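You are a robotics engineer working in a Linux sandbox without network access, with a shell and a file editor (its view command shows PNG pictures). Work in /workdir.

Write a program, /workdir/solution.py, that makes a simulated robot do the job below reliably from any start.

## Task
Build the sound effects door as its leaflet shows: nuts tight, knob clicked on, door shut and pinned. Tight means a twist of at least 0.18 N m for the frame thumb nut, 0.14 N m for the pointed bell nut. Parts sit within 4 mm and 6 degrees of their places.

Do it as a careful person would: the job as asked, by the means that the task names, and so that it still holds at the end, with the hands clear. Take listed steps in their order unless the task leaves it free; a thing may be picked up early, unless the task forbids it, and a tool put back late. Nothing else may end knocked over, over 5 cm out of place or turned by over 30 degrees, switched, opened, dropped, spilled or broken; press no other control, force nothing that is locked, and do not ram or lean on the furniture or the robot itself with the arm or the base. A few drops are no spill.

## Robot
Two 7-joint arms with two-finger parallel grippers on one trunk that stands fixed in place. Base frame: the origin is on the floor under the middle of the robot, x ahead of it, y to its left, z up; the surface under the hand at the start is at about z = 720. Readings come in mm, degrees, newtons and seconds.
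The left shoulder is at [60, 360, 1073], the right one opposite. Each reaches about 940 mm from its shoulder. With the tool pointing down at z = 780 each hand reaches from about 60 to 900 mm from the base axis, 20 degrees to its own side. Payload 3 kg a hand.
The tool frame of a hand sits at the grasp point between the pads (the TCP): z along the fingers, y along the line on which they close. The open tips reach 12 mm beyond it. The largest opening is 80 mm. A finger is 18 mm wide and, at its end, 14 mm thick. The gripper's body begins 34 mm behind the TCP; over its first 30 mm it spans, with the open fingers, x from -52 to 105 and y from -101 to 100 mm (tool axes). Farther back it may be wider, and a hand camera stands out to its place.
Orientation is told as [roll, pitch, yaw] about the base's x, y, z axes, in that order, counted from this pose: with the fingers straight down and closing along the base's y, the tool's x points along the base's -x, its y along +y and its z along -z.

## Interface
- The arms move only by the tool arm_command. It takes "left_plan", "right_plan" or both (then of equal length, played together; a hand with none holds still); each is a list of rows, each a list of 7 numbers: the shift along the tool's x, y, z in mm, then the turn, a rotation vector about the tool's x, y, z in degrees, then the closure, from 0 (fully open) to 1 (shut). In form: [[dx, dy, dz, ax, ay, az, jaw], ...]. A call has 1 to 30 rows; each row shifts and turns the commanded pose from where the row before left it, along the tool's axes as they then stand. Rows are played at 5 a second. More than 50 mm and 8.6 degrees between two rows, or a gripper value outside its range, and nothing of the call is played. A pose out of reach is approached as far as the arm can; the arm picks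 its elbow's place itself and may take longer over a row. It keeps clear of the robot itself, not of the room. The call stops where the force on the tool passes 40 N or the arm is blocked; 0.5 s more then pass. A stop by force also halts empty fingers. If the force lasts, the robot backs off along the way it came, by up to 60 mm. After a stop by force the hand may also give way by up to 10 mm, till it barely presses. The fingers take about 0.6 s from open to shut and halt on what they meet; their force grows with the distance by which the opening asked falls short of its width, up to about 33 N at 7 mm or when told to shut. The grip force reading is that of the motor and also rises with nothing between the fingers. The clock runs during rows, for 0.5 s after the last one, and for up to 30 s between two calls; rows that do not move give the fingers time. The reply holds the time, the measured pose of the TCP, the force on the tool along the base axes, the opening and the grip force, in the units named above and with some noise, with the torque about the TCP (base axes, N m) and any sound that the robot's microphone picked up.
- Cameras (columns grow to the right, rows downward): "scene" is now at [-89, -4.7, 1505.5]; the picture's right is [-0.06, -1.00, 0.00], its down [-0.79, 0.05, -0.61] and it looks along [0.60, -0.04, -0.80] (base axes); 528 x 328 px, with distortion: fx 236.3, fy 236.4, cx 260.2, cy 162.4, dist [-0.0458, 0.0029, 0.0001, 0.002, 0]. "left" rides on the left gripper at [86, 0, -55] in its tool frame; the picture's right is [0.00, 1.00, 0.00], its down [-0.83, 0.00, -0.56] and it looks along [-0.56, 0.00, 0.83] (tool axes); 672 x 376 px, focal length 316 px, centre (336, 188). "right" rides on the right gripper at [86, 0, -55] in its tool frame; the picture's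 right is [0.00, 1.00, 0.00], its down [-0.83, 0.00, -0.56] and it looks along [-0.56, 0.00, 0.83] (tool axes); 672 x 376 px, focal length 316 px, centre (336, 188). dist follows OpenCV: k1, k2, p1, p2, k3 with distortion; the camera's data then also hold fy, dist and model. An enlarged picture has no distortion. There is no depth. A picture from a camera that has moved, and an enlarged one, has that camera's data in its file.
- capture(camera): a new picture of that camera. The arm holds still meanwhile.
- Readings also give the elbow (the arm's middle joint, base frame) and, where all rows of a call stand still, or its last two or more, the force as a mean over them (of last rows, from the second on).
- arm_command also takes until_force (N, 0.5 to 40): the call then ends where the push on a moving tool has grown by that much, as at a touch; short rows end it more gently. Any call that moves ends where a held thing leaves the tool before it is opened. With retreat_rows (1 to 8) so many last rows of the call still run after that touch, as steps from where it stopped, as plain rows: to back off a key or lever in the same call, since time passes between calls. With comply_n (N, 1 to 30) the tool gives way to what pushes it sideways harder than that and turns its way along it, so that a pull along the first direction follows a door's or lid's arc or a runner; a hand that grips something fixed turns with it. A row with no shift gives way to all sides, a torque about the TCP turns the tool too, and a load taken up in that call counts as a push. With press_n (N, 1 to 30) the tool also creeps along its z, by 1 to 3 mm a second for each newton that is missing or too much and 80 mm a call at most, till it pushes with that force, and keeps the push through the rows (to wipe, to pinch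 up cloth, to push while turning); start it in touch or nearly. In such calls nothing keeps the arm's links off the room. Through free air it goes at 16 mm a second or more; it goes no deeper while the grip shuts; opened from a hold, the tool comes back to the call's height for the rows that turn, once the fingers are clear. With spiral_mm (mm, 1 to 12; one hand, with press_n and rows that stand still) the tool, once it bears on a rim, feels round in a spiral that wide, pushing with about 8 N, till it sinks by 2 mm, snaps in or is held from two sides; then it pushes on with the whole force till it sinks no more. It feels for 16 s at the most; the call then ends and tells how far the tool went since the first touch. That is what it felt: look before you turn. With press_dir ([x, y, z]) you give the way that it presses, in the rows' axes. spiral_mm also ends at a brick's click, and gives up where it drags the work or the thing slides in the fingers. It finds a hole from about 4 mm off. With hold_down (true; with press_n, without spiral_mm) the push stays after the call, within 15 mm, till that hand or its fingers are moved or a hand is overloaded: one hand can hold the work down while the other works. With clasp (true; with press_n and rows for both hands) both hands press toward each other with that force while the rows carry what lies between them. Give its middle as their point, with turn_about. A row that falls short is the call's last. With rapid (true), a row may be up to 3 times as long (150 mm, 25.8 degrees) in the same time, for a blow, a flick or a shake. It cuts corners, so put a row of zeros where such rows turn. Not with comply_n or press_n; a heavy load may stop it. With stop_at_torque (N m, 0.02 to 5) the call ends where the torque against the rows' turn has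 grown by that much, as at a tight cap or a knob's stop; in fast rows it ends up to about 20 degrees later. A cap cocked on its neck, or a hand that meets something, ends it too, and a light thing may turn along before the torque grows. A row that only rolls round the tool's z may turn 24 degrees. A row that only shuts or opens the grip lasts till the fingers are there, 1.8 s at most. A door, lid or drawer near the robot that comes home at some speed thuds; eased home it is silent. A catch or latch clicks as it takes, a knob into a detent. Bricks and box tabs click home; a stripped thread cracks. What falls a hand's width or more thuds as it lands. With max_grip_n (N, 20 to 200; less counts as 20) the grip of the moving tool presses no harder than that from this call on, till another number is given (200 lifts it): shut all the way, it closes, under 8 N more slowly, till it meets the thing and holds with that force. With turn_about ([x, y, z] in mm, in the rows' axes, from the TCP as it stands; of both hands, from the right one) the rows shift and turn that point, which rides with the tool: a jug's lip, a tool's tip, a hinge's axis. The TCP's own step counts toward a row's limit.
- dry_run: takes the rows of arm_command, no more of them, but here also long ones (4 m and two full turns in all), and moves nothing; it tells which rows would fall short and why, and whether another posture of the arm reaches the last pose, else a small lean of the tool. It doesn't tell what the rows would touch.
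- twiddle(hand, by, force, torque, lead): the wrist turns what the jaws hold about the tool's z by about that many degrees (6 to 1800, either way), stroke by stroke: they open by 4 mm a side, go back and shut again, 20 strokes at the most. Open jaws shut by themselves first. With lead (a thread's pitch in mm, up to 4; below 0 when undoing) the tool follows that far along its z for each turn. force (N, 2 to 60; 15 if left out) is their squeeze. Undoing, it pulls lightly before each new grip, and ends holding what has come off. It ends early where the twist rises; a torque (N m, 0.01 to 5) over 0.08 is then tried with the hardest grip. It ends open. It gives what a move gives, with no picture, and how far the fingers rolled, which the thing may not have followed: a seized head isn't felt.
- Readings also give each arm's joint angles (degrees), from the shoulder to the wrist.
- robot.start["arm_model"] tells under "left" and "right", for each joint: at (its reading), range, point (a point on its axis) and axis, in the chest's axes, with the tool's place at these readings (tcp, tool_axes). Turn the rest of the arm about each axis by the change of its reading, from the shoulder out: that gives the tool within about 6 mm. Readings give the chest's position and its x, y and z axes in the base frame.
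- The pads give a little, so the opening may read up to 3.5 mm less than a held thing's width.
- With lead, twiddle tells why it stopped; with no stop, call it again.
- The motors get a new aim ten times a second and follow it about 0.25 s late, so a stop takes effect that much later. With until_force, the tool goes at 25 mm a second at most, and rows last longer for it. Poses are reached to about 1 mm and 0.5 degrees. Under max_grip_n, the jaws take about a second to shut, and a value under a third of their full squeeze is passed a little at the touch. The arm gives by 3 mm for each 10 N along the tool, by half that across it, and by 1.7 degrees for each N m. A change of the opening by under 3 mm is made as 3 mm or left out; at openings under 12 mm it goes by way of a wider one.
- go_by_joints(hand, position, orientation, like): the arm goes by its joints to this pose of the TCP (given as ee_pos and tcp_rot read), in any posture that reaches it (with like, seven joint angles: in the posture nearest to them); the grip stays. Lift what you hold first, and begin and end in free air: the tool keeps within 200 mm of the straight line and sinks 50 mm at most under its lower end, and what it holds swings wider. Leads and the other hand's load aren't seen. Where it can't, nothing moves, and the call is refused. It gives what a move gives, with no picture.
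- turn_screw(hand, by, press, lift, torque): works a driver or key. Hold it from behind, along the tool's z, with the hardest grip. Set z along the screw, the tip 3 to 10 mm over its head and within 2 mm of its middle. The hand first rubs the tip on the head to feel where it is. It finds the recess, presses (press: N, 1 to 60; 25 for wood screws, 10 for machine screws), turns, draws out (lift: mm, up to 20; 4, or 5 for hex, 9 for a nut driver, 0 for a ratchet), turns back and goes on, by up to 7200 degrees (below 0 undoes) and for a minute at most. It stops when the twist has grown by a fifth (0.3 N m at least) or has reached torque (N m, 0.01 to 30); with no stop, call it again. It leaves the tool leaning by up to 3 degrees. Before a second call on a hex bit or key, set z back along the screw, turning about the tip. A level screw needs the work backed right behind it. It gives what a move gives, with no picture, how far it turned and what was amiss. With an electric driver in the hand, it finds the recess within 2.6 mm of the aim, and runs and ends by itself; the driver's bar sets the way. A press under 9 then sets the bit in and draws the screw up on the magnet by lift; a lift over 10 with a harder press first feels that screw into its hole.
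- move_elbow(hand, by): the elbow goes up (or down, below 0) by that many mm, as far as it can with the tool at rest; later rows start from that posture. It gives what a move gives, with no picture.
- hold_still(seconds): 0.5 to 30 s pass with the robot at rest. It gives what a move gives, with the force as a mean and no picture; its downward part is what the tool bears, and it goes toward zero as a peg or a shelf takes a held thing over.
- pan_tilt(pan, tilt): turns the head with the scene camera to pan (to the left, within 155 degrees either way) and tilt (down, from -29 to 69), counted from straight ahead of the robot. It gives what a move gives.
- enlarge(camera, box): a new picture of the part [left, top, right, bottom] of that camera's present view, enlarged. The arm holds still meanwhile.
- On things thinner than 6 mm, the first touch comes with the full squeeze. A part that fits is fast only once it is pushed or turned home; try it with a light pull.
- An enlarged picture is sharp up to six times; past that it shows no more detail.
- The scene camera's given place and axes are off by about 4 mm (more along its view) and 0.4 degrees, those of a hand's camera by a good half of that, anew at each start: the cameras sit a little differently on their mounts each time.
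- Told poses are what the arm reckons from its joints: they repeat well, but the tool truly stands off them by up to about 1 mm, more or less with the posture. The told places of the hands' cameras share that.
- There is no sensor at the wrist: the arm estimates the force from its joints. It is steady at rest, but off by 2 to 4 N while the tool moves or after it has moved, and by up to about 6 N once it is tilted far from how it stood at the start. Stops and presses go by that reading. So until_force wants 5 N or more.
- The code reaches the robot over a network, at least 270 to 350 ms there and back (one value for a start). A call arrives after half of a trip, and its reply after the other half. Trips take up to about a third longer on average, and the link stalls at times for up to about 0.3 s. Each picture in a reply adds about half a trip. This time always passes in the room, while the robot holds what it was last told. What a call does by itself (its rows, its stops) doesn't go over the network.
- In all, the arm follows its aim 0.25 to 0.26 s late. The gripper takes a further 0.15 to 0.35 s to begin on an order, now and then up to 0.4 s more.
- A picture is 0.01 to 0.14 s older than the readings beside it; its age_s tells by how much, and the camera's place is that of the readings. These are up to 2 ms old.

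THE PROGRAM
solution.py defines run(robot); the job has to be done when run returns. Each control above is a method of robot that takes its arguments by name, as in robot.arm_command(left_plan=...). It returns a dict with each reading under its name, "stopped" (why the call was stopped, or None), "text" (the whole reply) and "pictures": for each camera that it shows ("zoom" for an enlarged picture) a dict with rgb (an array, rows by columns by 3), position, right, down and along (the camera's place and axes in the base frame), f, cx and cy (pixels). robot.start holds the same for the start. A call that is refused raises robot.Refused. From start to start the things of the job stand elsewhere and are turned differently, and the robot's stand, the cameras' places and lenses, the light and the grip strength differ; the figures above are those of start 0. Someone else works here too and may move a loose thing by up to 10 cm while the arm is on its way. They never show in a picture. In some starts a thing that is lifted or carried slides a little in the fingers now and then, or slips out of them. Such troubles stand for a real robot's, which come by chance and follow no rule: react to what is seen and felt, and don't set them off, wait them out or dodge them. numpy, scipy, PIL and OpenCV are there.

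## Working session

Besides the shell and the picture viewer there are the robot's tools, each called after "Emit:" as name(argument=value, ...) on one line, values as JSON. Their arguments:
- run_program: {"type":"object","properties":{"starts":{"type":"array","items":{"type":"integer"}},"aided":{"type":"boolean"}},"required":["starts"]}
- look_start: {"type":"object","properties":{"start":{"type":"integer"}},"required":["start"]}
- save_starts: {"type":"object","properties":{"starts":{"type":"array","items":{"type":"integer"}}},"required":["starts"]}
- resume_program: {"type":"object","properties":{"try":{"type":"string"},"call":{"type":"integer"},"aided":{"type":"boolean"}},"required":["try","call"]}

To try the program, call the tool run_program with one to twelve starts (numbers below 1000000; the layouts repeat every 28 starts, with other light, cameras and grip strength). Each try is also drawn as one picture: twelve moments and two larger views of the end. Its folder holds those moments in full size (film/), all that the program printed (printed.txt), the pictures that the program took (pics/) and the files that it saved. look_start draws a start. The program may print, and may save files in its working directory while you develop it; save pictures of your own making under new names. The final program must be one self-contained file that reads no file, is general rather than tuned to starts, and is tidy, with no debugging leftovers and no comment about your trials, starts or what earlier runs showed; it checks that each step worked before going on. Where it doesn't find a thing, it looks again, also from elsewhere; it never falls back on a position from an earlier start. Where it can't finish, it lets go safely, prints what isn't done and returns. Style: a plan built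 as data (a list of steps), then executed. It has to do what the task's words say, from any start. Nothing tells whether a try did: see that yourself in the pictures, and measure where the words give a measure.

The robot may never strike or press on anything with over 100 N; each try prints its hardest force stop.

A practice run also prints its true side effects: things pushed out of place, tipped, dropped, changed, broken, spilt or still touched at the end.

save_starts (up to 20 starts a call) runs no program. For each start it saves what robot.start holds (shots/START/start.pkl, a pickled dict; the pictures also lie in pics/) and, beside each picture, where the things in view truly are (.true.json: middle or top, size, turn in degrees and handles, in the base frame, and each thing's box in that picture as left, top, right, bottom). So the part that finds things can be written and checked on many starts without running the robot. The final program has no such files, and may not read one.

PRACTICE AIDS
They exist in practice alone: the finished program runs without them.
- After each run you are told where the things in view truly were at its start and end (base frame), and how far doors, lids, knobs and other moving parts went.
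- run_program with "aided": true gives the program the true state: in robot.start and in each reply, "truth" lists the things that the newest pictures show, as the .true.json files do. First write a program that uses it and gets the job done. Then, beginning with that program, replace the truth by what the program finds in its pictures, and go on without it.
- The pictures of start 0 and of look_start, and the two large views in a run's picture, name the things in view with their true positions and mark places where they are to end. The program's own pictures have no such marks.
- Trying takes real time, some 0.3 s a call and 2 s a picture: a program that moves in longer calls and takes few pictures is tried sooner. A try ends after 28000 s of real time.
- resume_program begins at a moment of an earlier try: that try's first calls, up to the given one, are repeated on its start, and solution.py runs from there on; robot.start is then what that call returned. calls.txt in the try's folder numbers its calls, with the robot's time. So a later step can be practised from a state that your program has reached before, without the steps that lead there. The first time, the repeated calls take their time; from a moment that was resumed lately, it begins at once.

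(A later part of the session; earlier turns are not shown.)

View /workdir/runs/077_start223/film.png

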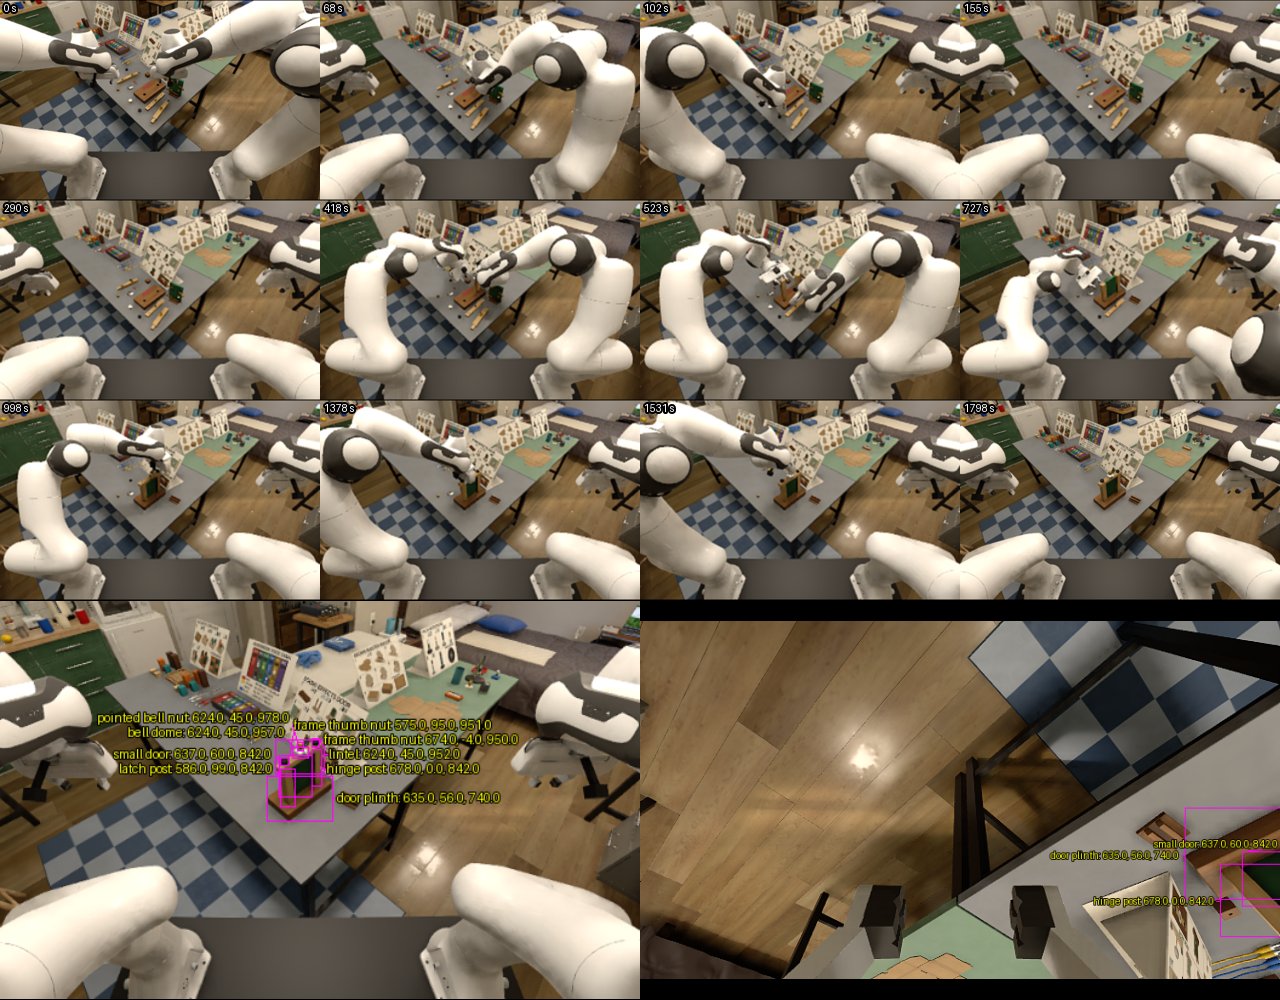

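```bash
cd /workdir && sed -n '/    def tighten/,/^$/p' solution.py; sed -n '/    def click/,/^$/p' solution.py; cmp solution.py runs/077_start223/solution.py && echo "final file = tested file"
```

```text
    def tighten(self):
        """Turns a nut that stands on its stud till its twist has twice been well over what is asked.

    def click(self):
        """Squeezes the knob home between its hand and the other hand's fingertips behind the door."""
        worker, backer, seat, postures = self.arm, self.arm.other, self.step.seat(self.cell), self.stand.backing
        push, moved = -seat[:3, 2], seat @ inv(self.planned_seat)
        backer.set_opening(0)
        backer.travel(postures[0])
        backer.glide(shift(-8.5 * push) @ moved @ backer.tool(postures[1]), 5)
        self.enter(2, 8)
        if self.height() > 5:
            raise Trouble("the knob does not go onto its spindle")
        aims, before = {arm: arm.pose[:3, 3] for arm in (worker, backer)}, worker.reading("ft_force")
        moves, heard = {worker: 1.2 * push, backer: -1.0 * push}, None
        while not heard and (before - worker.reading("ft_force")) @ push < 34 and self.height() > -10:
            heard = self.cell.nudge(moves).get("heard")
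            aims = {arm: aims[arm] + moves[arm] for arm in aims}
        self.cell.nudge({arm: ((arm.pose[:3, 3] - aims[arm]) @ push + 3 * (arm is backer)) * push for arm in aims}, 3)
        backer.glide(backer.tool(postures[0]))
        if not heard:
            raise Trouble("the knob does not click")
        self.part.fast = True
        self.release()

final file = tested file
```

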